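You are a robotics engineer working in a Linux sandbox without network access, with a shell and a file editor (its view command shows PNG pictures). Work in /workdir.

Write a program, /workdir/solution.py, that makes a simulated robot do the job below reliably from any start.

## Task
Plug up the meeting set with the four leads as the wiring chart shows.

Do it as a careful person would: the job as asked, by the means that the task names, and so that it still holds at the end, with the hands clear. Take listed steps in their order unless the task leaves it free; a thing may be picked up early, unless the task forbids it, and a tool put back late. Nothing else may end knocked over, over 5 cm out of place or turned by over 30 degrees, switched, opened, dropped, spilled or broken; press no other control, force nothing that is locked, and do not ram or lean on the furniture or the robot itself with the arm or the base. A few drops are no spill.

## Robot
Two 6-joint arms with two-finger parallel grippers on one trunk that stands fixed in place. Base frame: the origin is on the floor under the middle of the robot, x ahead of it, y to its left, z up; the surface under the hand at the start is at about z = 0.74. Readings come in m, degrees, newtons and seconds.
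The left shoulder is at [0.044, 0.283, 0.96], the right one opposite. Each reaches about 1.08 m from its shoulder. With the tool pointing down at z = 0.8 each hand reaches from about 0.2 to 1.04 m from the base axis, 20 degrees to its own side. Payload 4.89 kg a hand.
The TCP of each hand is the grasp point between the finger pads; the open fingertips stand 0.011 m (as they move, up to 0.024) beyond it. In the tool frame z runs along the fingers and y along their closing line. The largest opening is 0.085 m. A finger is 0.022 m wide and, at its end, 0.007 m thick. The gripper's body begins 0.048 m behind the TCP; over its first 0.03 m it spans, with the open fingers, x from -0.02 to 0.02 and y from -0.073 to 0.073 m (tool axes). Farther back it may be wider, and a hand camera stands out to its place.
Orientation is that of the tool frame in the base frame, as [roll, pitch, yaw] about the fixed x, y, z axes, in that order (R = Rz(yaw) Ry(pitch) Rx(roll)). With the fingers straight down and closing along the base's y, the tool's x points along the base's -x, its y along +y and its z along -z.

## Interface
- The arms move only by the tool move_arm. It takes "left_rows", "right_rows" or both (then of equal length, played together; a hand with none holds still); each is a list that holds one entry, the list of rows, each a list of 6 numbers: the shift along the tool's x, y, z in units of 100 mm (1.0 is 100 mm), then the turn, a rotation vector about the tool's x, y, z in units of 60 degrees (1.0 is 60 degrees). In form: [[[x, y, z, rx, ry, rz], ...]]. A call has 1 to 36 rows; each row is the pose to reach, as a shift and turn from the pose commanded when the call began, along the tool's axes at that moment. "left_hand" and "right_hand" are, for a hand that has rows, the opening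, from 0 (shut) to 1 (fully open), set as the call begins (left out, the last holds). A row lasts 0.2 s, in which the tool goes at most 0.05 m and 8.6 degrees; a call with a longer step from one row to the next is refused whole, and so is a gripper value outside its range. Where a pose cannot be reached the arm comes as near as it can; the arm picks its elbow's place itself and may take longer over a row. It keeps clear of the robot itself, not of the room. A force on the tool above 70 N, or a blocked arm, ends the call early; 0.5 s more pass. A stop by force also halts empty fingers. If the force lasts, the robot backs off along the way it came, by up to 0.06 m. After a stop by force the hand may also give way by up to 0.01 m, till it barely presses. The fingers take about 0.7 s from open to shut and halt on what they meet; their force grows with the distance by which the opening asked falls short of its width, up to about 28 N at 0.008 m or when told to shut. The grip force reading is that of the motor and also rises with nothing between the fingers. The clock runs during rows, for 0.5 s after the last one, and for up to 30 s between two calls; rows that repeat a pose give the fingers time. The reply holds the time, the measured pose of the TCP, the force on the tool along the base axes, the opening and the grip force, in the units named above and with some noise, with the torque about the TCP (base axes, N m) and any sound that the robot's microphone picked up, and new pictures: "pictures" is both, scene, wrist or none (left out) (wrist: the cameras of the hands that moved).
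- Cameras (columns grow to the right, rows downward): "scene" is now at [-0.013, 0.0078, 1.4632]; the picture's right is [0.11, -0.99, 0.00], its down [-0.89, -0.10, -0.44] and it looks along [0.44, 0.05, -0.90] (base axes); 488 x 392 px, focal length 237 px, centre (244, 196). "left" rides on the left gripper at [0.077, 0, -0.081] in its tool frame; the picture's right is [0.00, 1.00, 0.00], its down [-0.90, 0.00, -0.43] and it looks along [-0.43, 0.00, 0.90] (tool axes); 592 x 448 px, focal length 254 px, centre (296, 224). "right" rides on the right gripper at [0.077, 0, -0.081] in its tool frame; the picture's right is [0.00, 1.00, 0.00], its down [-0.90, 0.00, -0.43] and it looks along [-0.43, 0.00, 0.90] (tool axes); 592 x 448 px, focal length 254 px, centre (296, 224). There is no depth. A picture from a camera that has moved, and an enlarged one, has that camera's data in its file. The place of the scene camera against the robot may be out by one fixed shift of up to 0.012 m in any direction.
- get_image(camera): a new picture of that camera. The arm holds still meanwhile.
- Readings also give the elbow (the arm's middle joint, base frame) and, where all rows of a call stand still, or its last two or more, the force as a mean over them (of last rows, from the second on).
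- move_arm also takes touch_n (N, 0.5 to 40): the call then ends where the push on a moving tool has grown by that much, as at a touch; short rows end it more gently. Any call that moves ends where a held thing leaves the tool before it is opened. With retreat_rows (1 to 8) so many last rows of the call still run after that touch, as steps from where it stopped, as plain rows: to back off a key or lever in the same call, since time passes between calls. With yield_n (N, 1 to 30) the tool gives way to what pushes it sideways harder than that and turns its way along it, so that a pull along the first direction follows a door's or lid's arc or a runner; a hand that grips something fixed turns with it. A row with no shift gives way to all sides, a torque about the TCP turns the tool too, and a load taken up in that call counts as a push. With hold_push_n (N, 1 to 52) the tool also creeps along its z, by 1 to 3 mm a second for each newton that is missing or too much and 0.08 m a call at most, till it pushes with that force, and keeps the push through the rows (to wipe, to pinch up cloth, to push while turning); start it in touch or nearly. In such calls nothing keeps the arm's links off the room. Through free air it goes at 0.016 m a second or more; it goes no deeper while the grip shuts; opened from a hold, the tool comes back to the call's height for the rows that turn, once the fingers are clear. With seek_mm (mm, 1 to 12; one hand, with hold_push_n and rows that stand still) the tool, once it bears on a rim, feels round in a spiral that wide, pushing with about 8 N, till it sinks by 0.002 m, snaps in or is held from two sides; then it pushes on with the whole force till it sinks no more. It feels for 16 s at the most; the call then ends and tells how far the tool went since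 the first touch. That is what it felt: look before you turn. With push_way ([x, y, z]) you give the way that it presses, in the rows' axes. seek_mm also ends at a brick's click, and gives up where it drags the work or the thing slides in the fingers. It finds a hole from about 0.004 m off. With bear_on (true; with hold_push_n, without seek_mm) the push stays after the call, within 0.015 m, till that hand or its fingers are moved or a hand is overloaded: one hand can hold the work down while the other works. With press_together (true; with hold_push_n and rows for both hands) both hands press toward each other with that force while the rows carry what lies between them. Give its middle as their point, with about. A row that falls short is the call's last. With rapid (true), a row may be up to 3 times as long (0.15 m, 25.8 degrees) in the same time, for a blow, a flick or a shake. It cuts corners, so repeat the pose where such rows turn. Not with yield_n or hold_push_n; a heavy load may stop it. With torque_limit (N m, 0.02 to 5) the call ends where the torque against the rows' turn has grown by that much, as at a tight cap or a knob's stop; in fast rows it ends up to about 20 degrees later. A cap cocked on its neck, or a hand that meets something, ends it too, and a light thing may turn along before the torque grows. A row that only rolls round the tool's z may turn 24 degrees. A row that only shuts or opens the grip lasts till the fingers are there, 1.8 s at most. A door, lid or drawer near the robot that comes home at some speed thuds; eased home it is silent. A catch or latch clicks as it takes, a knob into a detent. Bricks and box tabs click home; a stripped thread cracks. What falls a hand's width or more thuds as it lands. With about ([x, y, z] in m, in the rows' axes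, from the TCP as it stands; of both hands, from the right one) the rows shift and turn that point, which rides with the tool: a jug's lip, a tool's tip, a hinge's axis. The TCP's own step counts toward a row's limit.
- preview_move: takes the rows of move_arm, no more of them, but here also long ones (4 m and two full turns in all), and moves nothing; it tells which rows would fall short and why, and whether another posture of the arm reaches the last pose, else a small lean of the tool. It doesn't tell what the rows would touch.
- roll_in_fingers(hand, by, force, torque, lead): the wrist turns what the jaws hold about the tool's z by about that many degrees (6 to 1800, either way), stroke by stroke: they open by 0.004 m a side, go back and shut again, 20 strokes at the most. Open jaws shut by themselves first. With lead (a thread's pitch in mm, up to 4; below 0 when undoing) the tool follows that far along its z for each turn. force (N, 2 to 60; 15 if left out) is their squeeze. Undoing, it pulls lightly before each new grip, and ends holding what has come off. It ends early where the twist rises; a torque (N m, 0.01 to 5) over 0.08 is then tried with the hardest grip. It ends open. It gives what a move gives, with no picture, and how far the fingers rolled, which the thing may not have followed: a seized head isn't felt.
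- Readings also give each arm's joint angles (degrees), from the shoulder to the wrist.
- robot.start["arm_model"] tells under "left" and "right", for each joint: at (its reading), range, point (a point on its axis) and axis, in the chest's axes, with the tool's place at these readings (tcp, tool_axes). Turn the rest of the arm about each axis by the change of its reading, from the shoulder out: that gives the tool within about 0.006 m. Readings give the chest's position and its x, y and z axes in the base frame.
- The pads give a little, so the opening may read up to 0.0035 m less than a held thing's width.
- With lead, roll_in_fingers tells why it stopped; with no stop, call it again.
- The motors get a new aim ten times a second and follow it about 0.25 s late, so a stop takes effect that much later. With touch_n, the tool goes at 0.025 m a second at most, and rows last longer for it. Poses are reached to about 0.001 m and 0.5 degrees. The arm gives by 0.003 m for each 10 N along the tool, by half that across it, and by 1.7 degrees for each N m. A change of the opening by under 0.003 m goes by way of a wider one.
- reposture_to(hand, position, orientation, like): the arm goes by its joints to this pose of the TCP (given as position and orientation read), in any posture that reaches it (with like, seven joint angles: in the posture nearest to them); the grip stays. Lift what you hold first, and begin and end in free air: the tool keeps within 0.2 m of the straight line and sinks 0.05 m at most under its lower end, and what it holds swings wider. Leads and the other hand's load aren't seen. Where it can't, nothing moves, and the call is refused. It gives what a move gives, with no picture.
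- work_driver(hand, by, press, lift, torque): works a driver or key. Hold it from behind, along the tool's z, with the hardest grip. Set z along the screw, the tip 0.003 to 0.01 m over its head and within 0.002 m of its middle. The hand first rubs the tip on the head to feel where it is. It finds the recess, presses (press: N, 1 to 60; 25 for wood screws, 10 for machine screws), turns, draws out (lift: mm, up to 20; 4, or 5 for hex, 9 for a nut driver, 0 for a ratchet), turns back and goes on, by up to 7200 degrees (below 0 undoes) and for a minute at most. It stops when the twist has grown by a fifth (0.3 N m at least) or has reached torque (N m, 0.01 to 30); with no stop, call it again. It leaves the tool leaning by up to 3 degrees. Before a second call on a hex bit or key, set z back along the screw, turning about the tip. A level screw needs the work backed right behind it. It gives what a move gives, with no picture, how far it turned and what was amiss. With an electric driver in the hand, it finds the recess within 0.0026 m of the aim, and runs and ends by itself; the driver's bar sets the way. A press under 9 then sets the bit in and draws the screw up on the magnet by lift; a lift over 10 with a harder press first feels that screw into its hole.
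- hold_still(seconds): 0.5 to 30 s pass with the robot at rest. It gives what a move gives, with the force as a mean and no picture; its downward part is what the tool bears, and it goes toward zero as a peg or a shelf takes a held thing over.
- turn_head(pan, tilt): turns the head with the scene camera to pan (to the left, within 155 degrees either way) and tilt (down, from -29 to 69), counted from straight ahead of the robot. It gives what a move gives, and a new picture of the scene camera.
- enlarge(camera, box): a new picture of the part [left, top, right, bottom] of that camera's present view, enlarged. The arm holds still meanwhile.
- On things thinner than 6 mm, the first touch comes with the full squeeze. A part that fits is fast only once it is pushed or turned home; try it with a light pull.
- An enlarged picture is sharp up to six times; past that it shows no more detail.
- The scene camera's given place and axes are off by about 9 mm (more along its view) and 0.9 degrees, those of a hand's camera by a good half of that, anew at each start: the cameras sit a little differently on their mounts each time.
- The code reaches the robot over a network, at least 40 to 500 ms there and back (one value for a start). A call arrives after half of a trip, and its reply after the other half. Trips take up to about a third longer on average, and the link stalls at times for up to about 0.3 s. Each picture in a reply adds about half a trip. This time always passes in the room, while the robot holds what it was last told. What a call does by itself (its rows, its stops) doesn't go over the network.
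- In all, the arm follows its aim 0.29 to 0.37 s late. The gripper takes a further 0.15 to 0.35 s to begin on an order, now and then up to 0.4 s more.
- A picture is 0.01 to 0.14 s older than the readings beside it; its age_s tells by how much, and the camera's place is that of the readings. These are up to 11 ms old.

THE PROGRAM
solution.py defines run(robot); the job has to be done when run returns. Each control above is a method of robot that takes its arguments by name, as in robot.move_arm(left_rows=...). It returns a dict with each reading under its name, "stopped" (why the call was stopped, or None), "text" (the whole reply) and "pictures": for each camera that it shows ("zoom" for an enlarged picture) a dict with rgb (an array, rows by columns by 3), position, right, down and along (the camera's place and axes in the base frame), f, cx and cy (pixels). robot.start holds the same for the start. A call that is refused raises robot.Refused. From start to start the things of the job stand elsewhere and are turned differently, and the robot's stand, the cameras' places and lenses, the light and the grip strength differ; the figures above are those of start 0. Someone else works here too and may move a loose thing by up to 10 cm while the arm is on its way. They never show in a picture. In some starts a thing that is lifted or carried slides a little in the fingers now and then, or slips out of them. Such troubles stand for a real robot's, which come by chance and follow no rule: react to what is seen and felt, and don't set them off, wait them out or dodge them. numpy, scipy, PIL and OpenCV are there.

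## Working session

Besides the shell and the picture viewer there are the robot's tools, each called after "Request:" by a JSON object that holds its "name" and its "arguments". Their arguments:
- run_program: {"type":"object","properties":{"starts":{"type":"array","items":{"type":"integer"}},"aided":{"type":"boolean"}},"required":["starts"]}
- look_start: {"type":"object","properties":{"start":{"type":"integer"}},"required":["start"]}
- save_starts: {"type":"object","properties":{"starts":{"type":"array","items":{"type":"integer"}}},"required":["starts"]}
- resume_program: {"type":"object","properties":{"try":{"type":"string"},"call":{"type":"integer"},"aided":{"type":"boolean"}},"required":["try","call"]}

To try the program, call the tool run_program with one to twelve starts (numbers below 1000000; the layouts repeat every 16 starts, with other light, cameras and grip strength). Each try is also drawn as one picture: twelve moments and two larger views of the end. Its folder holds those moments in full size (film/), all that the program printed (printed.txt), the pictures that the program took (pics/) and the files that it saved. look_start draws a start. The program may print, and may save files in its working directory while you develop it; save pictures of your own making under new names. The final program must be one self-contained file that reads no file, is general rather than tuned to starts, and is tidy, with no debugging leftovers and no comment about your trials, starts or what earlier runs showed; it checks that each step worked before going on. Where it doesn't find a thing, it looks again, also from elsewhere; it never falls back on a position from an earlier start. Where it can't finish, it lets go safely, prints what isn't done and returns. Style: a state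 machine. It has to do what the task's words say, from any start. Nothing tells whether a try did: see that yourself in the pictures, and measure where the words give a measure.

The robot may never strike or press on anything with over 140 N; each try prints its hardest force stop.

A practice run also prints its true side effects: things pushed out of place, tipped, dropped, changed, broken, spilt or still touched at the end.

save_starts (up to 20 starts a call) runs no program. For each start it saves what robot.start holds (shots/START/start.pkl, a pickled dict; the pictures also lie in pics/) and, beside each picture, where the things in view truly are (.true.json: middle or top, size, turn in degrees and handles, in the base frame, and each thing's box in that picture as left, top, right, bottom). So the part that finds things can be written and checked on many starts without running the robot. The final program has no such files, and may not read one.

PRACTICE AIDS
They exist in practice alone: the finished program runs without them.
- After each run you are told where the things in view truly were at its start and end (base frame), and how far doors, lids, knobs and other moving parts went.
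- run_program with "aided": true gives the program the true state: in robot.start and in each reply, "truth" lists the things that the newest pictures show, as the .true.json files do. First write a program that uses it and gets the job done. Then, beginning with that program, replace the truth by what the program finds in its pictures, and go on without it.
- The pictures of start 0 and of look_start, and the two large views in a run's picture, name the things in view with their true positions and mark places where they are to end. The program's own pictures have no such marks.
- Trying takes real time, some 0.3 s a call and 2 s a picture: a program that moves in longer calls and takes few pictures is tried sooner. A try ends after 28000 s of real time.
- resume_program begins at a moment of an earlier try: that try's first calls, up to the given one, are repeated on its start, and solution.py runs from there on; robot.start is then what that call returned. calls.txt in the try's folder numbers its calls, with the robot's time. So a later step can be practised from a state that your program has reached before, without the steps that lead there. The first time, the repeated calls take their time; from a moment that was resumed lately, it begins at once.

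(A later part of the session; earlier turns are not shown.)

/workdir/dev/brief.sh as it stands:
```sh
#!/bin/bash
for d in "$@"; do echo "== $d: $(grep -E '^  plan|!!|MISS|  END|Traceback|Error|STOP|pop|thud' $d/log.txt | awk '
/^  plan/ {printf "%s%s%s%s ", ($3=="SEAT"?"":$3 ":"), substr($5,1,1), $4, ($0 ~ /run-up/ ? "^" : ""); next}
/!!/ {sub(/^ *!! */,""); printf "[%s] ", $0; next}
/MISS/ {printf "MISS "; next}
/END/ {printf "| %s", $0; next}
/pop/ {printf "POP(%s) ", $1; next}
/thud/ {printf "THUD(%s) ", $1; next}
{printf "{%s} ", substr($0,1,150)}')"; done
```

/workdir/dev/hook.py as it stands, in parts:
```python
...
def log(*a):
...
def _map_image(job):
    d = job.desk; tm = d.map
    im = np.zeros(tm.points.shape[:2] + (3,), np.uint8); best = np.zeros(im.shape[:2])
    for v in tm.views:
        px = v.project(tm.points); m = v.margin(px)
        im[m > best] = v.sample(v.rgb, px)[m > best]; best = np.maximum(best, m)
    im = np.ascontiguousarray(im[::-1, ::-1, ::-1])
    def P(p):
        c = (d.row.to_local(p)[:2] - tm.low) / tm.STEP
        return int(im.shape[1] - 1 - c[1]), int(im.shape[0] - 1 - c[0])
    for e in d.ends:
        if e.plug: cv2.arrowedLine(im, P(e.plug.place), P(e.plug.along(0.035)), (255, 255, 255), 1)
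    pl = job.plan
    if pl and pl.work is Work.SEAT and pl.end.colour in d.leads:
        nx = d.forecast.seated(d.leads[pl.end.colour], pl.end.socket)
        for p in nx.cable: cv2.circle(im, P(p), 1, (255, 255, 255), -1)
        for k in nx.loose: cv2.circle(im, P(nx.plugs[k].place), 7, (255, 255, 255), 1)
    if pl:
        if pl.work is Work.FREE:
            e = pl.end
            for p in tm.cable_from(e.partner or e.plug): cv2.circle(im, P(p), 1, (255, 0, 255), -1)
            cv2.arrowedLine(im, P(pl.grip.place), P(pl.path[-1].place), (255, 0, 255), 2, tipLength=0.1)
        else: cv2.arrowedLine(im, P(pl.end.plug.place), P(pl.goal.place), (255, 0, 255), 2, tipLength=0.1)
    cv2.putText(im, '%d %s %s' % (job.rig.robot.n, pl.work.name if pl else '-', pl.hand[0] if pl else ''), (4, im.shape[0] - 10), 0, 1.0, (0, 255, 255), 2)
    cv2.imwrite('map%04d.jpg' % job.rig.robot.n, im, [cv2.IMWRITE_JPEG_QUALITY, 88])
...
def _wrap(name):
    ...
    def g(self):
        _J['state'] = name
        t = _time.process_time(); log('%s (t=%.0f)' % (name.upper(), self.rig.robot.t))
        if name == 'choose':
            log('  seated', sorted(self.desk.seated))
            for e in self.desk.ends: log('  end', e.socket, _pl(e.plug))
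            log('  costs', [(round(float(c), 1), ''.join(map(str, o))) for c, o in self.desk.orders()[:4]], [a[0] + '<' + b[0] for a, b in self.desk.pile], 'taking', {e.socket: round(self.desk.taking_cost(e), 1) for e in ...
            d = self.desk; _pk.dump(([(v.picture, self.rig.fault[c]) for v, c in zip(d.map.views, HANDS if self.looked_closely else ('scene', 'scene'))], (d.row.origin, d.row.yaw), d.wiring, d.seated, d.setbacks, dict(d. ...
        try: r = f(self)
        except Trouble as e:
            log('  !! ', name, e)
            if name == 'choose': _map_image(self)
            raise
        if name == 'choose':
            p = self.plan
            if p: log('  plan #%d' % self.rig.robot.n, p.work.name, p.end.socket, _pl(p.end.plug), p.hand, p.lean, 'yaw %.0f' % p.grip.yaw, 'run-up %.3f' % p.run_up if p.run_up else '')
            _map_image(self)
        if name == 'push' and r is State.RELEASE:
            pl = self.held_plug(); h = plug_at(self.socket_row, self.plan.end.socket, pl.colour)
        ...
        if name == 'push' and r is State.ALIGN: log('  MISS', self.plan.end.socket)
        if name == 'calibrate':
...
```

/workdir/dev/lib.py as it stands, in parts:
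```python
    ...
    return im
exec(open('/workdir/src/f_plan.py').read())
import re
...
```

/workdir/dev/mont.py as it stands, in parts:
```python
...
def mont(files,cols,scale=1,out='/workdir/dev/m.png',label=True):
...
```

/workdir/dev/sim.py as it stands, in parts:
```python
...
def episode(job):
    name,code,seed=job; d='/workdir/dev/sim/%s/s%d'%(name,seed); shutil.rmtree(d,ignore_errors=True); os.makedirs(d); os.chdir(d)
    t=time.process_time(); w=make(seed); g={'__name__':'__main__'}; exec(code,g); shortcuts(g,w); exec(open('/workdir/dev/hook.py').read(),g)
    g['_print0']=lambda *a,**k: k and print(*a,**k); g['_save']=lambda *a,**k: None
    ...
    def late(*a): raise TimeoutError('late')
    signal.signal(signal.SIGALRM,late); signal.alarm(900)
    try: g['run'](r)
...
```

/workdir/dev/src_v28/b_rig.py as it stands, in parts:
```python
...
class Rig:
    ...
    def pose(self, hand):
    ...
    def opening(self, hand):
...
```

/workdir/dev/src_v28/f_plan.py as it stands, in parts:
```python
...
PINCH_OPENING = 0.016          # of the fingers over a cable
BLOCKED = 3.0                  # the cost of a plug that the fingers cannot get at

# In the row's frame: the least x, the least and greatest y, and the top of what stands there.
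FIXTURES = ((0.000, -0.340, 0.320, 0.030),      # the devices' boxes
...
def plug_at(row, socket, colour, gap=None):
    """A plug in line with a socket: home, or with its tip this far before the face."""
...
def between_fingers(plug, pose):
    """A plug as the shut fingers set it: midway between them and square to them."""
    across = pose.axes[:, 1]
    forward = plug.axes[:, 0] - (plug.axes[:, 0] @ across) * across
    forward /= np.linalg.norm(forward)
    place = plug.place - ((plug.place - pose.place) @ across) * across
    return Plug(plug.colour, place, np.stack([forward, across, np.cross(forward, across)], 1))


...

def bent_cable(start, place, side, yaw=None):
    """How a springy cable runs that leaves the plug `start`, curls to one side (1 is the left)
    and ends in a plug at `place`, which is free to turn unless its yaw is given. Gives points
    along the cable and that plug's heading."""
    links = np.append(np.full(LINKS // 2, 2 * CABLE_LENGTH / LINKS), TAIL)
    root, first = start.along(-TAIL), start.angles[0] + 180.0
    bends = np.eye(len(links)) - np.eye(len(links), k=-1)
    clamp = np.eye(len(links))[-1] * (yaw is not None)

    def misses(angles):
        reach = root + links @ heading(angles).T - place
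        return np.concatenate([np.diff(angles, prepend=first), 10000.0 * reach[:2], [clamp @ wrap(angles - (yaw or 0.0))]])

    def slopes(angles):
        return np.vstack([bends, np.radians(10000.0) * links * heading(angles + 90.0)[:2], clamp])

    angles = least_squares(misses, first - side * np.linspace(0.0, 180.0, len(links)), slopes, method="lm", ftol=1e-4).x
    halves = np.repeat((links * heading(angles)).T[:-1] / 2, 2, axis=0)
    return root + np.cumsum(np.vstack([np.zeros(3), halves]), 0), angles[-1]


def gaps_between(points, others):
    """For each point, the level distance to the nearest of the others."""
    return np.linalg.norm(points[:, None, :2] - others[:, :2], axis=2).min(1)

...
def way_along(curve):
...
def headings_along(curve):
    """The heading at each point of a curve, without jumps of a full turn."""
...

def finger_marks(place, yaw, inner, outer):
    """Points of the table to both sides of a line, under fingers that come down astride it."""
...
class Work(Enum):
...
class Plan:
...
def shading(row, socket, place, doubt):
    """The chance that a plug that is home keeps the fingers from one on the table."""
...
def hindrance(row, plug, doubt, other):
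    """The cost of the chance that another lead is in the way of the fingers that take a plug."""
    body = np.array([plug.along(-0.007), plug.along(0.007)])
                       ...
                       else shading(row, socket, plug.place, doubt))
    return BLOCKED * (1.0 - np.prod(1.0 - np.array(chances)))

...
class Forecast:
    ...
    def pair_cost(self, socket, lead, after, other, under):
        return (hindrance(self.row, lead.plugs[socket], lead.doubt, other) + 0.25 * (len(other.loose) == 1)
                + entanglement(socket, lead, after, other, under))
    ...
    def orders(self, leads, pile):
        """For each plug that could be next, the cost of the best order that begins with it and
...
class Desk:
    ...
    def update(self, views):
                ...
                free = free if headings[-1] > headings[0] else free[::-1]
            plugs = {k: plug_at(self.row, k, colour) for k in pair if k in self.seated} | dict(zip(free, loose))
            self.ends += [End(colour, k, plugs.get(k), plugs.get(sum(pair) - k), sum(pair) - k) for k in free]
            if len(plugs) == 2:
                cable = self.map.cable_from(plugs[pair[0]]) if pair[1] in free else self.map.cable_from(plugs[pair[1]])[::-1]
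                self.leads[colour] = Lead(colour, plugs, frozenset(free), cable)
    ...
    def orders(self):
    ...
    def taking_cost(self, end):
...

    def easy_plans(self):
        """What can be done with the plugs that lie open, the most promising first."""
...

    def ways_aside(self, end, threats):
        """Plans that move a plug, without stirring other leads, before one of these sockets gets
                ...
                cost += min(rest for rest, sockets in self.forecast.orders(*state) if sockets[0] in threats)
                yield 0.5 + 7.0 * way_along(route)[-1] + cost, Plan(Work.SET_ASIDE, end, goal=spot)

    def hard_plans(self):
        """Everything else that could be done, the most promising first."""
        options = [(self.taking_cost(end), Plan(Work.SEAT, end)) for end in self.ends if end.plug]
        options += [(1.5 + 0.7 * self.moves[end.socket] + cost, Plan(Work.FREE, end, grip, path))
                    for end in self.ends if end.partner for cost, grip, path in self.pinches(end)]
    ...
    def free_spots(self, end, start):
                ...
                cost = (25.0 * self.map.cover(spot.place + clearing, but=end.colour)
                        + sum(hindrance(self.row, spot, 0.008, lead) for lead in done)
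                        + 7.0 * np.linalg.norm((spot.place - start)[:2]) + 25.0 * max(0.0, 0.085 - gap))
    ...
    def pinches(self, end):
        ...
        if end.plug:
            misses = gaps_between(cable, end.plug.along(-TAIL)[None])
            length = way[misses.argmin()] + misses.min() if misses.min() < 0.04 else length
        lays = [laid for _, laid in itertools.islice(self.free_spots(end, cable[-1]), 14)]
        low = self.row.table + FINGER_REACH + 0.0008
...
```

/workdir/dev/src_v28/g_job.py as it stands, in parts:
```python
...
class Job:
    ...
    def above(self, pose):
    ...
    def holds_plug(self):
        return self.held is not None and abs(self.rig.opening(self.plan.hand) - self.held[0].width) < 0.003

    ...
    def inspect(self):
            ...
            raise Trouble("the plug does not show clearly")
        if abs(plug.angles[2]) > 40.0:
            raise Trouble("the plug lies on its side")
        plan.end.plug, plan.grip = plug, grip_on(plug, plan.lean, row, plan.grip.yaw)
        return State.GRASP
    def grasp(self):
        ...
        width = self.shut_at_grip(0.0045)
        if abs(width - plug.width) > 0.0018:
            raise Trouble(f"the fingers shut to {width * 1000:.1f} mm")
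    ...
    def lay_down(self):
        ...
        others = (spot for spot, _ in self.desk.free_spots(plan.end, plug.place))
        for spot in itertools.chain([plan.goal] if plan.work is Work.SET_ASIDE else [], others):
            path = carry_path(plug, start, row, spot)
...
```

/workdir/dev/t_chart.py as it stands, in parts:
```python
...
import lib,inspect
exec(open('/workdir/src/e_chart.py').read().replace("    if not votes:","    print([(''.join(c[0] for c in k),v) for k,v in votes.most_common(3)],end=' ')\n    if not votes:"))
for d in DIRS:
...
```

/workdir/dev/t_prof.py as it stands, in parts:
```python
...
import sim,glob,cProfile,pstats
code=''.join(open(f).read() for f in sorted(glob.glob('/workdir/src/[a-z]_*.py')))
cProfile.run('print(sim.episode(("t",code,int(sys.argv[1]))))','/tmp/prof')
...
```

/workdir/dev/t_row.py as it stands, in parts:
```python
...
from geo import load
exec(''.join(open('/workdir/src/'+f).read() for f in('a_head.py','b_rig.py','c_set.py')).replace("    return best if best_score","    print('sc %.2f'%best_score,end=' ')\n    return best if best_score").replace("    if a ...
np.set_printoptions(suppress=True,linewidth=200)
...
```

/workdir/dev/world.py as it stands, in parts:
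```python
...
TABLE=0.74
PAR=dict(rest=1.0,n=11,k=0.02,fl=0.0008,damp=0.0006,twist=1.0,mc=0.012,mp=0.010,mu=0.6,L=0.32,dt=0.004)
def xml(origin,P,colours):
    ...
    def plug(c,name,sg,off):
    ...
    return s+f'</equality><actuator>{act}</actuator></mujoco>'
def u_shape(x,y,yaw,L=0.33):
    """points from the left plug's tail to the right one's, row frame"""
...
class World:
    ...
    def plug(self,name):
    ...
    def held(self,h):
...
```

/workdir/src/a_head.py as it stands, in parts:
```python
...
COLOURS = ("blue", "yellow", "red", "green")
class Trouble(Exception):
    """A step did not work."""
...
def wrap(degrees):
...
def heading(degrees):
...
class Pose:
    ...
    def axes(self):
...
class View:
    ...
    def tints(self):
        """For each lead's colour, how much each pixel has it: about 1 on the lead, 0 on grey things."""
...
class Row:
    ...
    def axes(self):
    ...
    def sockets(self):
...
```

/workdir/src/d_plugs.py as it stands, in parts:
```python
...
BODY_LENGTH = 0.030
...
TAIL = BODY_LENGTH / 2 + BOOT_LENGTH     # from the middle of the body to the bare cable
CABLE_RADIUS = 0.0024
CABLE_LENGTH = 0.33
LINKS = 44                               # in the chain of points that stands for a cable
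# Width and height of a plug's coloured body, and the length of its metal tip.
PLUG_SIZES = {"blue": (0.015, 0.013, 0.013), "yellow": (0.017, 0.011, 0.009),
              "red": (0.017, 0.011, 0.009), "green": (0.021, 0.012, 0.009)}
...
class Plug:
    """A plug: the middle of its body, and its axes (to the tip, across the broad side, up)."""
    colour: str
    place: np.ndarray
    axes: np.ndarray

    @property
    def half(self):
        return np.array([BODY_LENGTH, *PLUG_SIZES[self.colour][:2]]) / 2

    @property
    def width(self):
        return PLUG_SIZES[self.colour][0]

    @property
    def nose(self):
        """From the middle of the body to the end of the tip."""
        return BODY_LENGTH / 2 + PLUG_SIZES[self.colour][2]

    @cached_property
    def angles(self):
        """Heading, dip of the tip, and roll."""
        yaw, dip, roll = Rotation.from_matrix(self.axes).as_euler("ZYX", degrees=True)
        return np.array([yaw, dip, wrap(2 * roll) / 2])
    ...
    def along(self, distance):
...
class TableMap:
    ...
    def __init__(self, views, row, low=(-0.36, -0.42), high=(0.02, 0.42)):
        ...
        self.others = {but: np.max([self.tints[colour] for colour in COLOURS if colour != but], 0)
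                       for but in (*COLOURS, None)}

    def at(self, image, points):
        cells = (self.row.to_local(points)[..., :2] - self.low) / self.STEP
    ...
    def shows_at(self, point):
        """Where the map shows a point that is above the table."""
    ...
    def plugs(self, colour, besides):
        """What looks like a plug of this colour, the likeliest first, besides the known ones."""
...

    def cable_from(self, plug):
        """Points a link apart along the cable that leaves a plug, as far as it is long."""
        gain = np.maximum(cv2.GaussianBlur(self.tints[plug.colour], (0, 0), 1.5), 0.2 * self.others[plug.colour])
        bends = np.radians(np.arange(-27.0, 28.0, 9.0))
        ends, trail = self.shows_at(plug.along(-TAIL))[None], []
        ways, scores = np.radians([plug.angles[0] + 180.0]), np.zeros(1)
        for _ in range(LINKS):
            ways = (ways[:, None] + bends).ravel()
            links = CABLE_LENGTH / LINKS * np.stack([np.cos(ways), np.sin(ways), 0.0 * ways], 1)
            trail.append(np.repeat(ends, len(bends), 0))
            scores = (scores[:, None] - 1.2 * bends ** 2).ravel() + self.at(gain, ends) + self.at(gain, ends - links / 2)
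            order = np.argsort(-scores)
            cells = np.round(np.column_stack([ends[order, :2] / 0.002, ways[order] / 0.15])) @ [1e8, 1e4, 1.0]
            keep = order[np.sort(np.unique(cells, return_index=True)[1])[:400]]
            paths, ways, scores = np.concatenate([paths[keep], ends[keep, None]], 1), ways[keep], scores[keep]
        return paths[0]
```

```bash
cd /workdir && python3 - <<'E'
D='src/d_plugs.py'
s=open(D).read(); i=s.index('    def cable_from')
s=s[:i]+'''    def cable_from(self, plug):
        """Points a link apart along the cable that leaves a plug, as far as it is long."""
        gain = np.maximum(cv2.GaussianBlur(self.tints[plug.colour], (0, 0), 1.5), 0.2 * self.others[plug.colour])
        bends = np.radians(np.arange(-27.0, 28.0, 9.0))
        paths = self.shows_at(plug.along(-TAIL))[None, None]
        ways, scores = np.radians([plug.angles[0] + 180.0]), np.zeros(1)
        for _ in range(LINKS):
            ways = (ways[:, None] + bends).ravel()
            links = CABLE_LENGTH / LINKS * np.stack([np.cos(ways), np.sin(ways), 0.0 * ways], 1)
            ends = np.repeat(paths[:, -1], len(bends), 0) + links
            scores = (scores[:, None] - 1.2 * bends ** 2).ravel() + self.at(gain, ends) + self.at(gain, ends - links / 2)
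            order = np.argsort(-scores)
            cells = np.round(np.column_stack([ends[order, :2] / 0.002, ways[order] / 0.15])) @ [1e8, 1e4, 1.0]
            keep = order[np.sort(np.unique(cells, return_index=True)[1])[:400]]
            paths = np.concatenate([paths[keep // len(bends)], ends[keep, None]], 1)
            ways, scores = ways[keep], scores[keep]
        return paths[0]


'''
s=s.replace('''                       for but in (*COLOURS, None)}
''','''                       for but in (*COLOURS, None)}
        self.cable_from = cache(self.cable_from)
''')
open(D,'w').write(s)
E
cat dev/fit2.txt | tail -8; top -bn1 | head -12 | tail -6
```

```text
(np.float64(2.1030460702759135), array([16.7,  5.2,  7.3]), 0)
k 0.034 (np.float64(3.9264058377778066), array([34.5,  6.1, 11.1]), 0)
k 0.01176 (np.float64(3.498990593767177), array([27.9,  6.3, 11.8]), 0)
fl 0.00136 (np.float64(2.1787416607897114), array([17.4,  5.5,  7.3]), 0)
fl 0.00047 (np.float64(2.1887287153774464), array([17.7,  5.3,  7.4]), 0)
mu 1.02 (np.float64(3.6266102342471713), array([28.8, 10.7, 11.8]), 0)
  PID USER      PR  NI    VIRT    RES    SHR S  %CPU  %MEM     TIME+ COMMAND
 7686 agent     20   0  442488  80380  20156 R  96.0   2.0   4:35.71 python3.13
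 7687 agent     20   0  442532  80296  20148 R  91.2   2.0   4:28.09 python3.13
    1 root      10 -10   67896  13712   9976 S   0.0   0.3   2:26.90 process_a+
    2 root      20   0       0      0      0 S   0.0   0.0   0:00.01 kthreadd
    3 root      20   0       0      0      0 S   0.0   0.0   0:00.00 pool_work+
```

```bash
cd /workdir && cat > dev/ed.py <<'E'
A,B,C,D,E,F,G=['/workdir/src/'+f for f in ('a_head.py','b_rig.py','c_set.py','d_plugs.py','e_chart.py','f_plan.py','g_job.py')]
def sub(f,a,b,n=1):
    s=open(f).read(); assert s.count(a)>=1,(f,a); assert n==0 or s.count(a)==1,('many',a); open(f,'w').write(s.replace(a,b))
def cut(f,a,z,b):
    s=open(f).read(); i=s.index(a); j=s.index(z,i) if z else len(s); open(f,'w').write(s[:i]+b+s[j:])
E
python3 - <<'E'
exec(open('/workdir/dev/ed.py').read())
# side-lying plugs
sub(D,'''    """A plug: the middle of its body, and its axes (to the tip, across the broad side, up)."""
    colour: str
    place: np.ndarray
    axes: np.ndarray

    @property
    def half(self):
        return np.array([BODY_LENGTH, *PLUG_SIZES[self.colour][:2]]) / 2

    @property
    def width(self):
        return PLUG_SIZES[self.colour][0]
''','''    """A plug: the middle of its body, and its axes (to the tip, across the broad side, up)."""
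    colour: str
    place: np.ndarray
    axes: np.ndarray

    @property
    def half(self):
        return np.array([BODY_LENGTH, *PLUG_SIZES[self.colour][:2]]) / 2

    @property
    def width(self):
        return PLUG_SIZES[self.colour][0]

    @property
    def on_side(self):
        return abs(self.angles[2]) > 45.0

    @property
    def span(self):
        """What the fingers shut on if they take it from above."""
        return PLUG_SIZES[self.colour][int(self.on_side)]
''')
sub(F,'''    across = pose.axes[:, 1]
    forward = plug.axes[:, 0] - (plug.axes[:, 0] @ across) * across
    forward /= np.linalg.norm(forward)
    place = plug.place - ((plug.place - pose.place) @ across) * across
    return Plug(plug.colour, place, np.stack([forward, across, np.cross(forward, across)], 1))
''','''    across = pose.axes[:, 1]
    forward = plug.axes[:, 0] - (plug.axes[:, 0] @ across) * across
    forward /= np.linalg.norm(forward)
    place = plug.place - ((plug.place - pose.place) @ across) * across
    return Plug(plug.colour, place, np.stack([forward, across, np.cross(forward, across)], 1))
''')
sub(G,'''abs(self.rig.opening(self.plan.hand) - self.held[0].width) < 0.003''','''abs(self.rig.opening(self.plan.hand) - self.plan.end.plug.span) < 0.003''')
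sub(G,'''        if abs(plug.angles[2]) > 40.0:
            raise Trouble("the plug lies on its side")
''','''        if plug.on_side and plan.work is Work.SEAT:
            plan.work, plan.goal = Work.SET_ASIDE, None
''')
sub(G,'if abs(width - plug.width) > 0.0018:','if abs(width - plug.span) > 0.0018:')
sub(G,'''[plan.goal] if plan.work is Work.SET_ASIDE else []''','''[plan.goal] if plan.work is Work.SET_ASIDE and plan.goal else []''')
# the cable's own bend
sub(D,'CABLE_LENGTH = 0.33\n','CABLE_LENGTH = 0.325\nBEND_RADIUS = 0.045                      # of the U to which a cable springs back\n')
cut(F,'def bent_cable','def gaps_between','''def bent_cable(start, place, side, yaw=None):
    """How a springy cable runs that leaves the plug `start`, curls to one side (1 is the left)
    and ends in a plug at `place`, which is free to turn unless its yaw is given. Gives points
    along the cable and that plug's heading."""
    links = np.append(np.full(LINKS // 2, 2 * CABLE_LENGTH / LINKS), TAIL)
    curl = np.clip(90.0 + np.degrees((np.cumsum(links) - (links + CABLE_LENGTH) / 2) / BEND_RADIUS), 0.0, 180.0)
    root, at_rest = start.along(-TAIL), start.angles[0] + 180.0 - side * curl
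    bends = np.eye(len(links)) - np.eye(len(links), k=-1)
    clamp = np.eye(len(links))[-1] * (yaw is not None)

    def misses(angles):
        reach = root + links @ heading(angles).T - place
        return np.concatenate([bends @ (angles - at_rest), 10000.0 * reach[:2], [clamp @ wrap(angles - (yaw or 0.0))]])

    def slopes(angles):
        return np.vstack([bends, np.radians(10000.0) * links * heading(angles + 90.0)[:2], clamp])

    angles = least_squares(misses, at_rest, slopes, method="lm", ftol=1e-4).x
    halves = np.repeat((links * heading(angles)).T[:-1] / 2, 2, axis=0)
    return root + np.cumsum(np.vstack([np.zeros(3), halves]), 0), angles[-1]


''')
# a plug's way round, and the cable's length up to it
sub(F,'''            plugs = {k: plug_at(self.row, k, colour) for k in pair if k in self.seated} | dict(zip(free, loose))
''','''            plugs = {k: plug_at(self.row, k, colour) for k in pair if k in self.seated} | dict(zip(free, loose))
            if loose and len(free) == 1:
                plugs[free[0]] = led_to(loose[0], self.map.cable_from(plugs[sum(pair) - free[0]]))
''')
sub(F,'def finger_marks','''def arrival(cable, point):
    """The number of the point in a cable's last third that is nearest to a point, and their gap."""
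    gaps = gaps_between(cable, point[None]) + (np.arange(len(cable)) < 2 * LINKS / 3)
    return gaps.argmin(), gaps.min()


def led_to(plug, cable):
    """The plug, turned round if its own cable arrives at what seemed to be its tip."""
    k, gap = arrival(cable, plug.place)
    wrong = gap < 0.04 and abs(wrap(headings_along(cable)[k] - plug.angles[0])) > 130.0
    return replace(plug, axes=plug.axes * [-1.0, -1.0, 1.0]) if wrong else plug


def finger_marks''')
sub(F,'''            misses = gaps_between(cable, end.plug.along(-TAIL)[None])
            length = way[misses.argmin()] + misses.min() if misses.min() < 0.04 else length
''','''            k, gap = arrival(cable, end.plug.along(-TAIL))
            length = way[k] + gap if gap < 0.04 else length
''')
E
cp -r src dev/src_n0
python3 - <<'E'
exec(open('/workdir/dev/ed.py').read())
sub(F,'''BLOCKED = 3.0                  # the cost of a plug that the fingers cannot get at
''','''BLOCKED = 3.0                  # the cost of a plug that the fingers cannot get at
IN_THE_WAY = 1.2               # and of one that there is still time to set aside
''')
sub(F,'''    """The cost of the chance that another lead is in the way of the fingers that take a plug."""''','''    """The chance that another lead is in the way of the fingers that take a plug."""''')
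sub(F,'return BLOCKED * (1.0 - np.prod(1.0 - np.array(chances)))','return 1.0 - np.prod(1.0 - np.array(chances))')
sub(F,'return (hindrance(self.row, lead.plugs[socket], lead.doubt, other) + 0.25','return (IN_THE_WAY * hindrance(self.row, lead.plugs[socket], lead.doubt, other) + 0.25')
sub(F,'+ sum(hindrance(self.row, spot, 0.008, lead) for lead in done)','+ BLOCKED * sum(hindrance(self.row, spot, 0.008, lead) for lead in done)')
cut(F,'    def easy_plans','    def ways_aside','''    def regrets(self):
        """For each end of the leads that are seen whole: how much more the job costs if it is next."""
        costs = {sockets[0]: cost for cost, sockets in self.orders()}
        ends = [end for end in self.ends if end.socket in costs]
        for first, end in itertools.permutations(ends, 2):
            costs[first.socket] += (BLOCKED - IN_THE_WAY) * self.blocking(first, end) * (first.colour != end.colour)
        return {socket: cost - self.orders()[0][0] for socket, cost in costs.items()}

    def easy_plans(self):
        """What can be done with the plugs that lie open, the most promising first."""
        regrets = self.regrets()
        taking = {end.socket: self.taking_cost(end) for end in self.ends if end.socket in regrets}
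        ready = [end for end in self.ends if taking.get(end.socket, np.inf) < self.EASY]
        options = [(regrets[end.socket], Plan(Work.SEAT, end)) for end in ready]
        for end in ready:
            threats = [other.socket for other in ready if other is not end and self.blocking(other, end) > 0.35]
            options += self.ways_aside(end, threats) if threats and not self.moves[end.socket] else []
        options = [(cost + taking[plan.end.socket], plan) for cost, plan in options if cost < min(regrets.values()) + 2.0]
        return [plan for _, plan in sorted(options, key=lambda option: option[0])]

    def blocking(self, first, end):
        """The chance that an end's plug is out of the fingers' reach once another is home."""
        if first.colour == end.colour:
            return shading(self.row, first.socket, end.plug.place, 0.008)
        return hindrance(self.row, end.plug, 0.004, self.forecast.seated(self.leads[first.colour], first.socket))

''')
sub(F,'yield 0.5 + 7.0 * way_along(route)[-1] + cost, Plan','yield 0.5 + 7.0 * way_along(route)[-1] + cost - self.orders()[0][0], Plan')
sub(F,'''        options = [(self.taking_cost(end), Plan(Work.SEAT, end)) for end in self.ends if end.plug]
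''','''        regrets = self.regrets()
        least = min(regrets.values(), default=0.0)
        options = [(self.taking_cost(end) + regrets.get(end.socket, least) - least, Plan(Work.SEAT, end))
                   for end in self.ends if end.plug]
''')
s=open('/workdir/dev/hook.py').read()
s=s.replace("            log('  costs', [","            if hasattr(self.desk, 'orders'): log('  costs', [").replace("and pl.end.colour in d.leads:","and pl.end.colour in d.leads and hasattr(d, 'forecast'):").replace("if p.run_up else ''","if getattr(p, 'run_up', 0) else ''")
open('/workdir/dev/hook.py','w').write(s)
E
cp -r src dev/src_n1; sleep 540; cat dev/fit2.txt | tail -n +6
```

```text
mu 1.02 (np.float64(3.6266102342471713), array([28.8, 10.7, 11.8]), 0)
mu 0.35294 (np.float64(3.4989686317234643), array([30.1,  5.3, 10. ]), 0)
mp 0.017 (np.float64(3.206288575821215), array([25.9,  6.7, 10.3]), 0)
mp 0.00588 (np.float64(3.200021455802758), array([27.2,  5.6,  9.1]), 0)
mc 0.0204 (np.float64(2.5909264964817877), array([20. ,  4.8,  9.2]), 0)
mc 0.00706 (np.float64(2.5537200203098296), array([21.3,  5.4,  7.9]), 0)
twist 1.7 (np.float64(2.049624895553143), array([16. ,  5.1,  7.2]), 0)
twist 2.89 (np.float64(2.0004962466082943), array([15.3,  5.3,  7.2]), 0)
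twist 4.913 (np.float64(2.0035892858919913), array([15.2,  5.5,  7.1]), 0)
damp 0.00102 (np.float64(2.0023409244821644), array([15.3,  5.3,  7.2]), 0)
damp 0.00035 (np.float64(2.012224802199322), array([15.3,  5.3,  7.2]), 0)
L 0.3286 (np.float64(1.9610432099052513), array([15.7,  4.9,  7. ]), 0)
L 0.33744 (np.float64(2.153189160633613), array([17.6,  4.5,  7.3]), 0)
{'rest': 1.0, 'n': 11, 'k': 0.02, 'fl': 0.0008, 'damp': 0.0006, 'twist': 2.8899999999999997, 'mc': 0.012, 'mp': 0.01, 'mu': 0.6, 'L': 0.32860368124220407, 'dt': 0.004}
k 0.026 (np.float64(2.3652573977128704), array([19. ,  4.9,  7.6]), 0)
k 0.01538 (np.float64(2.824524100647835), array([23.5,  5.2,  9.1]), 0)
```

```bash
cd /workdir && pkill -f fit2.py; sed -i 's/k=0.02,fl=0.0008,damp=0.0006,twist=1.0,mc=0.012,mp=0.010,mu=0.6,L=0.32,/k=0.021,fl=0.0008,damp=0.0008,twist=2.0,mc=0.012,mp=0.010,mu=0.6,L=0.325,/; s/def u_shape(x,y,yaw,L=0.33)/def u_shape(x,y,yaw,L=0.325)/' dev/world.py; sed -i 's/signal.alarm(900)/signal.alarm(480)/' dev/sim.py
cat > dev/tally.sh <<'E'
#!/bin/bash
for n in "$@"; do cat /workdir/dev/sim/$n/s*/result.txt | awk -v n=$n '{k++; ok+=($2=="ok"); r+=$6; t+=$8; f+=$10; a+=$12; p+=$14; c+=$18; clean+=($2=="ok"&&$10==0&&$14==0); if($2!="ok") bad=bad" "$1} END {printf "%s: %d/%d ok, clean %d, rounds %.1f troubles %.1f free %.2f aside %.2f pops %.2f cpu %.0f  failed:%s\n",n,ok,k,clean,r/k,t/k,f/k,a/k,p/k,c/k,bad}'; done
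E
chmod +x dev/tally.sh; python3 dev/sim.py n1 dev/src_n1 0:16 > dev/sim/n1.txt 2>&1; dev/brief.sh dev/sim/n1/s? dev/sim/n1/s?? | cut -c1-330; dev/tally.sh n1
```

```text
Still running in the background as job /tmp/bash_jobs.1000/8f4f4a518c85 (pid 7807).
```

```bash
cat /tmp/bash_jobs.1000/8f4f4a518c85/stdout | sed 's/== dev.sim.n1.//; s/END .0, 1, 2, 3, 4, 5, 6, 7.//'; grep FAIL /workdir/dev/sim/n1.txt
```

```text
s0: SET_ASIDE:r6 g7 g5 SET_ASIDE:b2 r4 y3 y1 {    #118 t134.3 l n19 [-84.4 170.1  52.7] [-180.0, 15.0, -180.0] F[0. 0. 0.] w0.0 g22  | STOP the held thing left the tool} [carry the held thing left the tool] y1 b0 b2 FREE:r6 r6 |    rounds 12 troubles 1 calls 247 t 295
s1: r4 g7 g5 SET_ASIDE:y1 b0 r6 b2 y3 FREE:N1 POP(#205) [pinch something is under a finger] FREE:b0 b0 y1 [inspect another lead is in the fingers' way] FREE:y1 y1 |    rounds 14 troubles 2 calls 326 t 408
s2: SET_ASIDE:y1 b0 b2 y3 y1 r4 r6 g7^ g5 {    #155 t163.7 r n14 [-68.4 -72.   36.1] [180.0, 14.99, 180.0] F[0. 0. 0.] w0.0 g22  | STOP the held thing left the tool} [carry the held thing left the tool] g5 |    rounds 10 troubles 1 calls 242 t 301
s3: g5 SET_ASIDE:r4 g7 SET_ASIDE:b2 r4 y3 y1 b0^ b2 r6 |    rounds 10 troubles 0 calls 210 t 236
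s4: y1 SET_ASIDE:r4 g5 y3 {    #65 t66.1 l n13 [-67.1  38.9  56.4] [-180.0, 14.81, 177.19] F[0. 0. 0.] w0.0 g22  | STOP the held thing left the tool} [carry the held thing left the tool] y3 b0 b2 FREE:r6 g7 r6 r4 |    rounds 11 troubles 1 calls 242 t 267
s5: SET_ASIDE:r4 SET_ASIDE:y1 SET_ASIDE:g7 g5 g7 r4 y3 r6 b0 y1 b2 {    #189 t193.0 l n12 [-55.6  72.   20.7] [-180.0, 15.0, 180.0] F[0. 0. 0.] w0.0 g22  | STOP the held thing left the tool} [carry the held thing left the tool] b2 |    rounds 12 troubles 1 calls 219 t 225
s6: SET_ASIDE:b0 g5 r4 SET_ASIDE:r6 g7 b2 SET_ASIDE:y3 b0 {    #135 t140.5 l n21 [-102.4  274.5   78. ] [-180.0, 14.99, -179.69] F[0. 0. 0.] w0.0 g22  | STOP the held thing left the tool} [carry the held thing left the tool] b0 y3 r6 y1^ POP(#223) [grasp the fingers shut to 21.2 mm] FREE:b2 b2 y1 b0 |   END [0, 1, 
s7: SET_ASIDE:y1 g5 SET_ASIDE:r4 g7 b0 b2 y3^ r4 y1 POP(#208) [grasp something is under a finger] r6 FREE:y1 y1 FREE:b0 b0 |    rounds 14 troubles 1 calls 329 t 360
s8: SET_ASIDE:g5 SET_ASIDE:b0 y3 y1 b0 r4 r6 FREE:g7 [pinch the fingers did not get the cable alone] b2 g5 g7 FREE:g5 POP(#250) g5 [align the plug has slipped out] g5 |    rounds 14 troubles 2 calls 306 t 348
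s9: SET_ASIDE:g7 g5 r4 y3 y1 r6 {    #101 t109.4 r n17 [ -57.  -155.    26.5] [180.0, 15.0, -180.0] F[0. 0. 0.] w0.0 g22  | STOP the held thing left the tool} [carry the held thing left the tool] r6 FREE:g7 [pinch the fingers did not get the cable alone] FREE:g7 b2^ g7 b0^ POP(#210) POP(#212) [align the plug has mo
s10: b2 y3 SET_ASIDE:b0 y1 b0 SET_ASIDE:r4 g5 r4 g7 r6 {    #184 t186.5 r n24 [-175.4 -166.2   78.6] [180.0, 14.24, 119.07] F[0. 0. 0.] w0.0 g22  | STOP the held thing left the tool} [carry the held thing left the tool] r6 |    rounds 11 troubles 1 calls 214 t 217
s11: r6 SET_ASIDE:g7 r4 g7 SET_ASIDE:y1 b0 g5 b2 y3^ y1 |    rounds 10 troubles 0 calls 210 t 253
s12: y1 b0 b2 FREE:g5 FREE:r6 r6 g7 [inspect the plug cannot be taken as it lies] g7 [inspect the plug cannot be taken as it lies] FREE:g7 g7 g5 FREE:y3 y3 FREE:r4 r4 |    rounds 15 troubles 2 calls 353 t 448
s13: SET_ASIDE:b2 y3 y1 b0 b2 g5 SET_ASIDE:r4 g7 r4 r6 |    rounds 10 troubles 0 calls 210 t 242
s14: g7 g5 r4 r6 b2 b0 y1^ y3 |    rounds 8 troubles 0 calls 186 t 203
s15: SET_ASIDE:y3 b2 b0 SET_ASIDE:g5 y3 r4 r6 g7^ g5 y1 |    rounds 10 troubles 0 calls 198 t 227
n1: 16/16 ok, clean 8, rounds 13.1 troubles 1.4 free 1.62 aside 1.62 pops 0.75 cpu 98  failed:
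```

```bash
cd /workdir && cat > dev/maps2.py <<'E'
"""python3 dev/maps2.py DIR[:lo[:hi]] ... : small maps, one episode after the other"""
import sys,glob
sys.path.insert(0,'/workdir/dev')
from mont import mont
import cv2,numpy as np
ims=[]
for a in sys.argv[1:]:
    d,*r=a.split(':'); r=[*map(int,r),9999] if r else [0,9999]
    if '/' in d and not d.startswith(('runs','dev','/')): d='/workdir/dev/sim/'+d
    got=[cv2.imread(f) for f in sorted(glob.glob(d+'/map*.jpg')) if r[0]<=int(f[-8:-4])<=r[1]]
    for im in got: im[-70:-25,:330]=im[-45:,:330].copy()
    ims+=[im[:-25,70:-60] if 0 else np.hstack([im[:-25,:0],im[:-25,:]]) for im in got][:24]
    ims+=[ims[-1]*0]*(-len(ims)%4)
mont(ims,4,0.47)
E
python3 dev/maps2.py n1/s1:0:215 n1/s7:0:215 n1/s12:0:200; cp -r src dev/src_tmp; rm -r dev/src_tmp; (python3 dev/sim.py n0 dev/src_n0 0:16 > dev/sim/n0.txt 2>&1 &)
```

```text
(no output)
```

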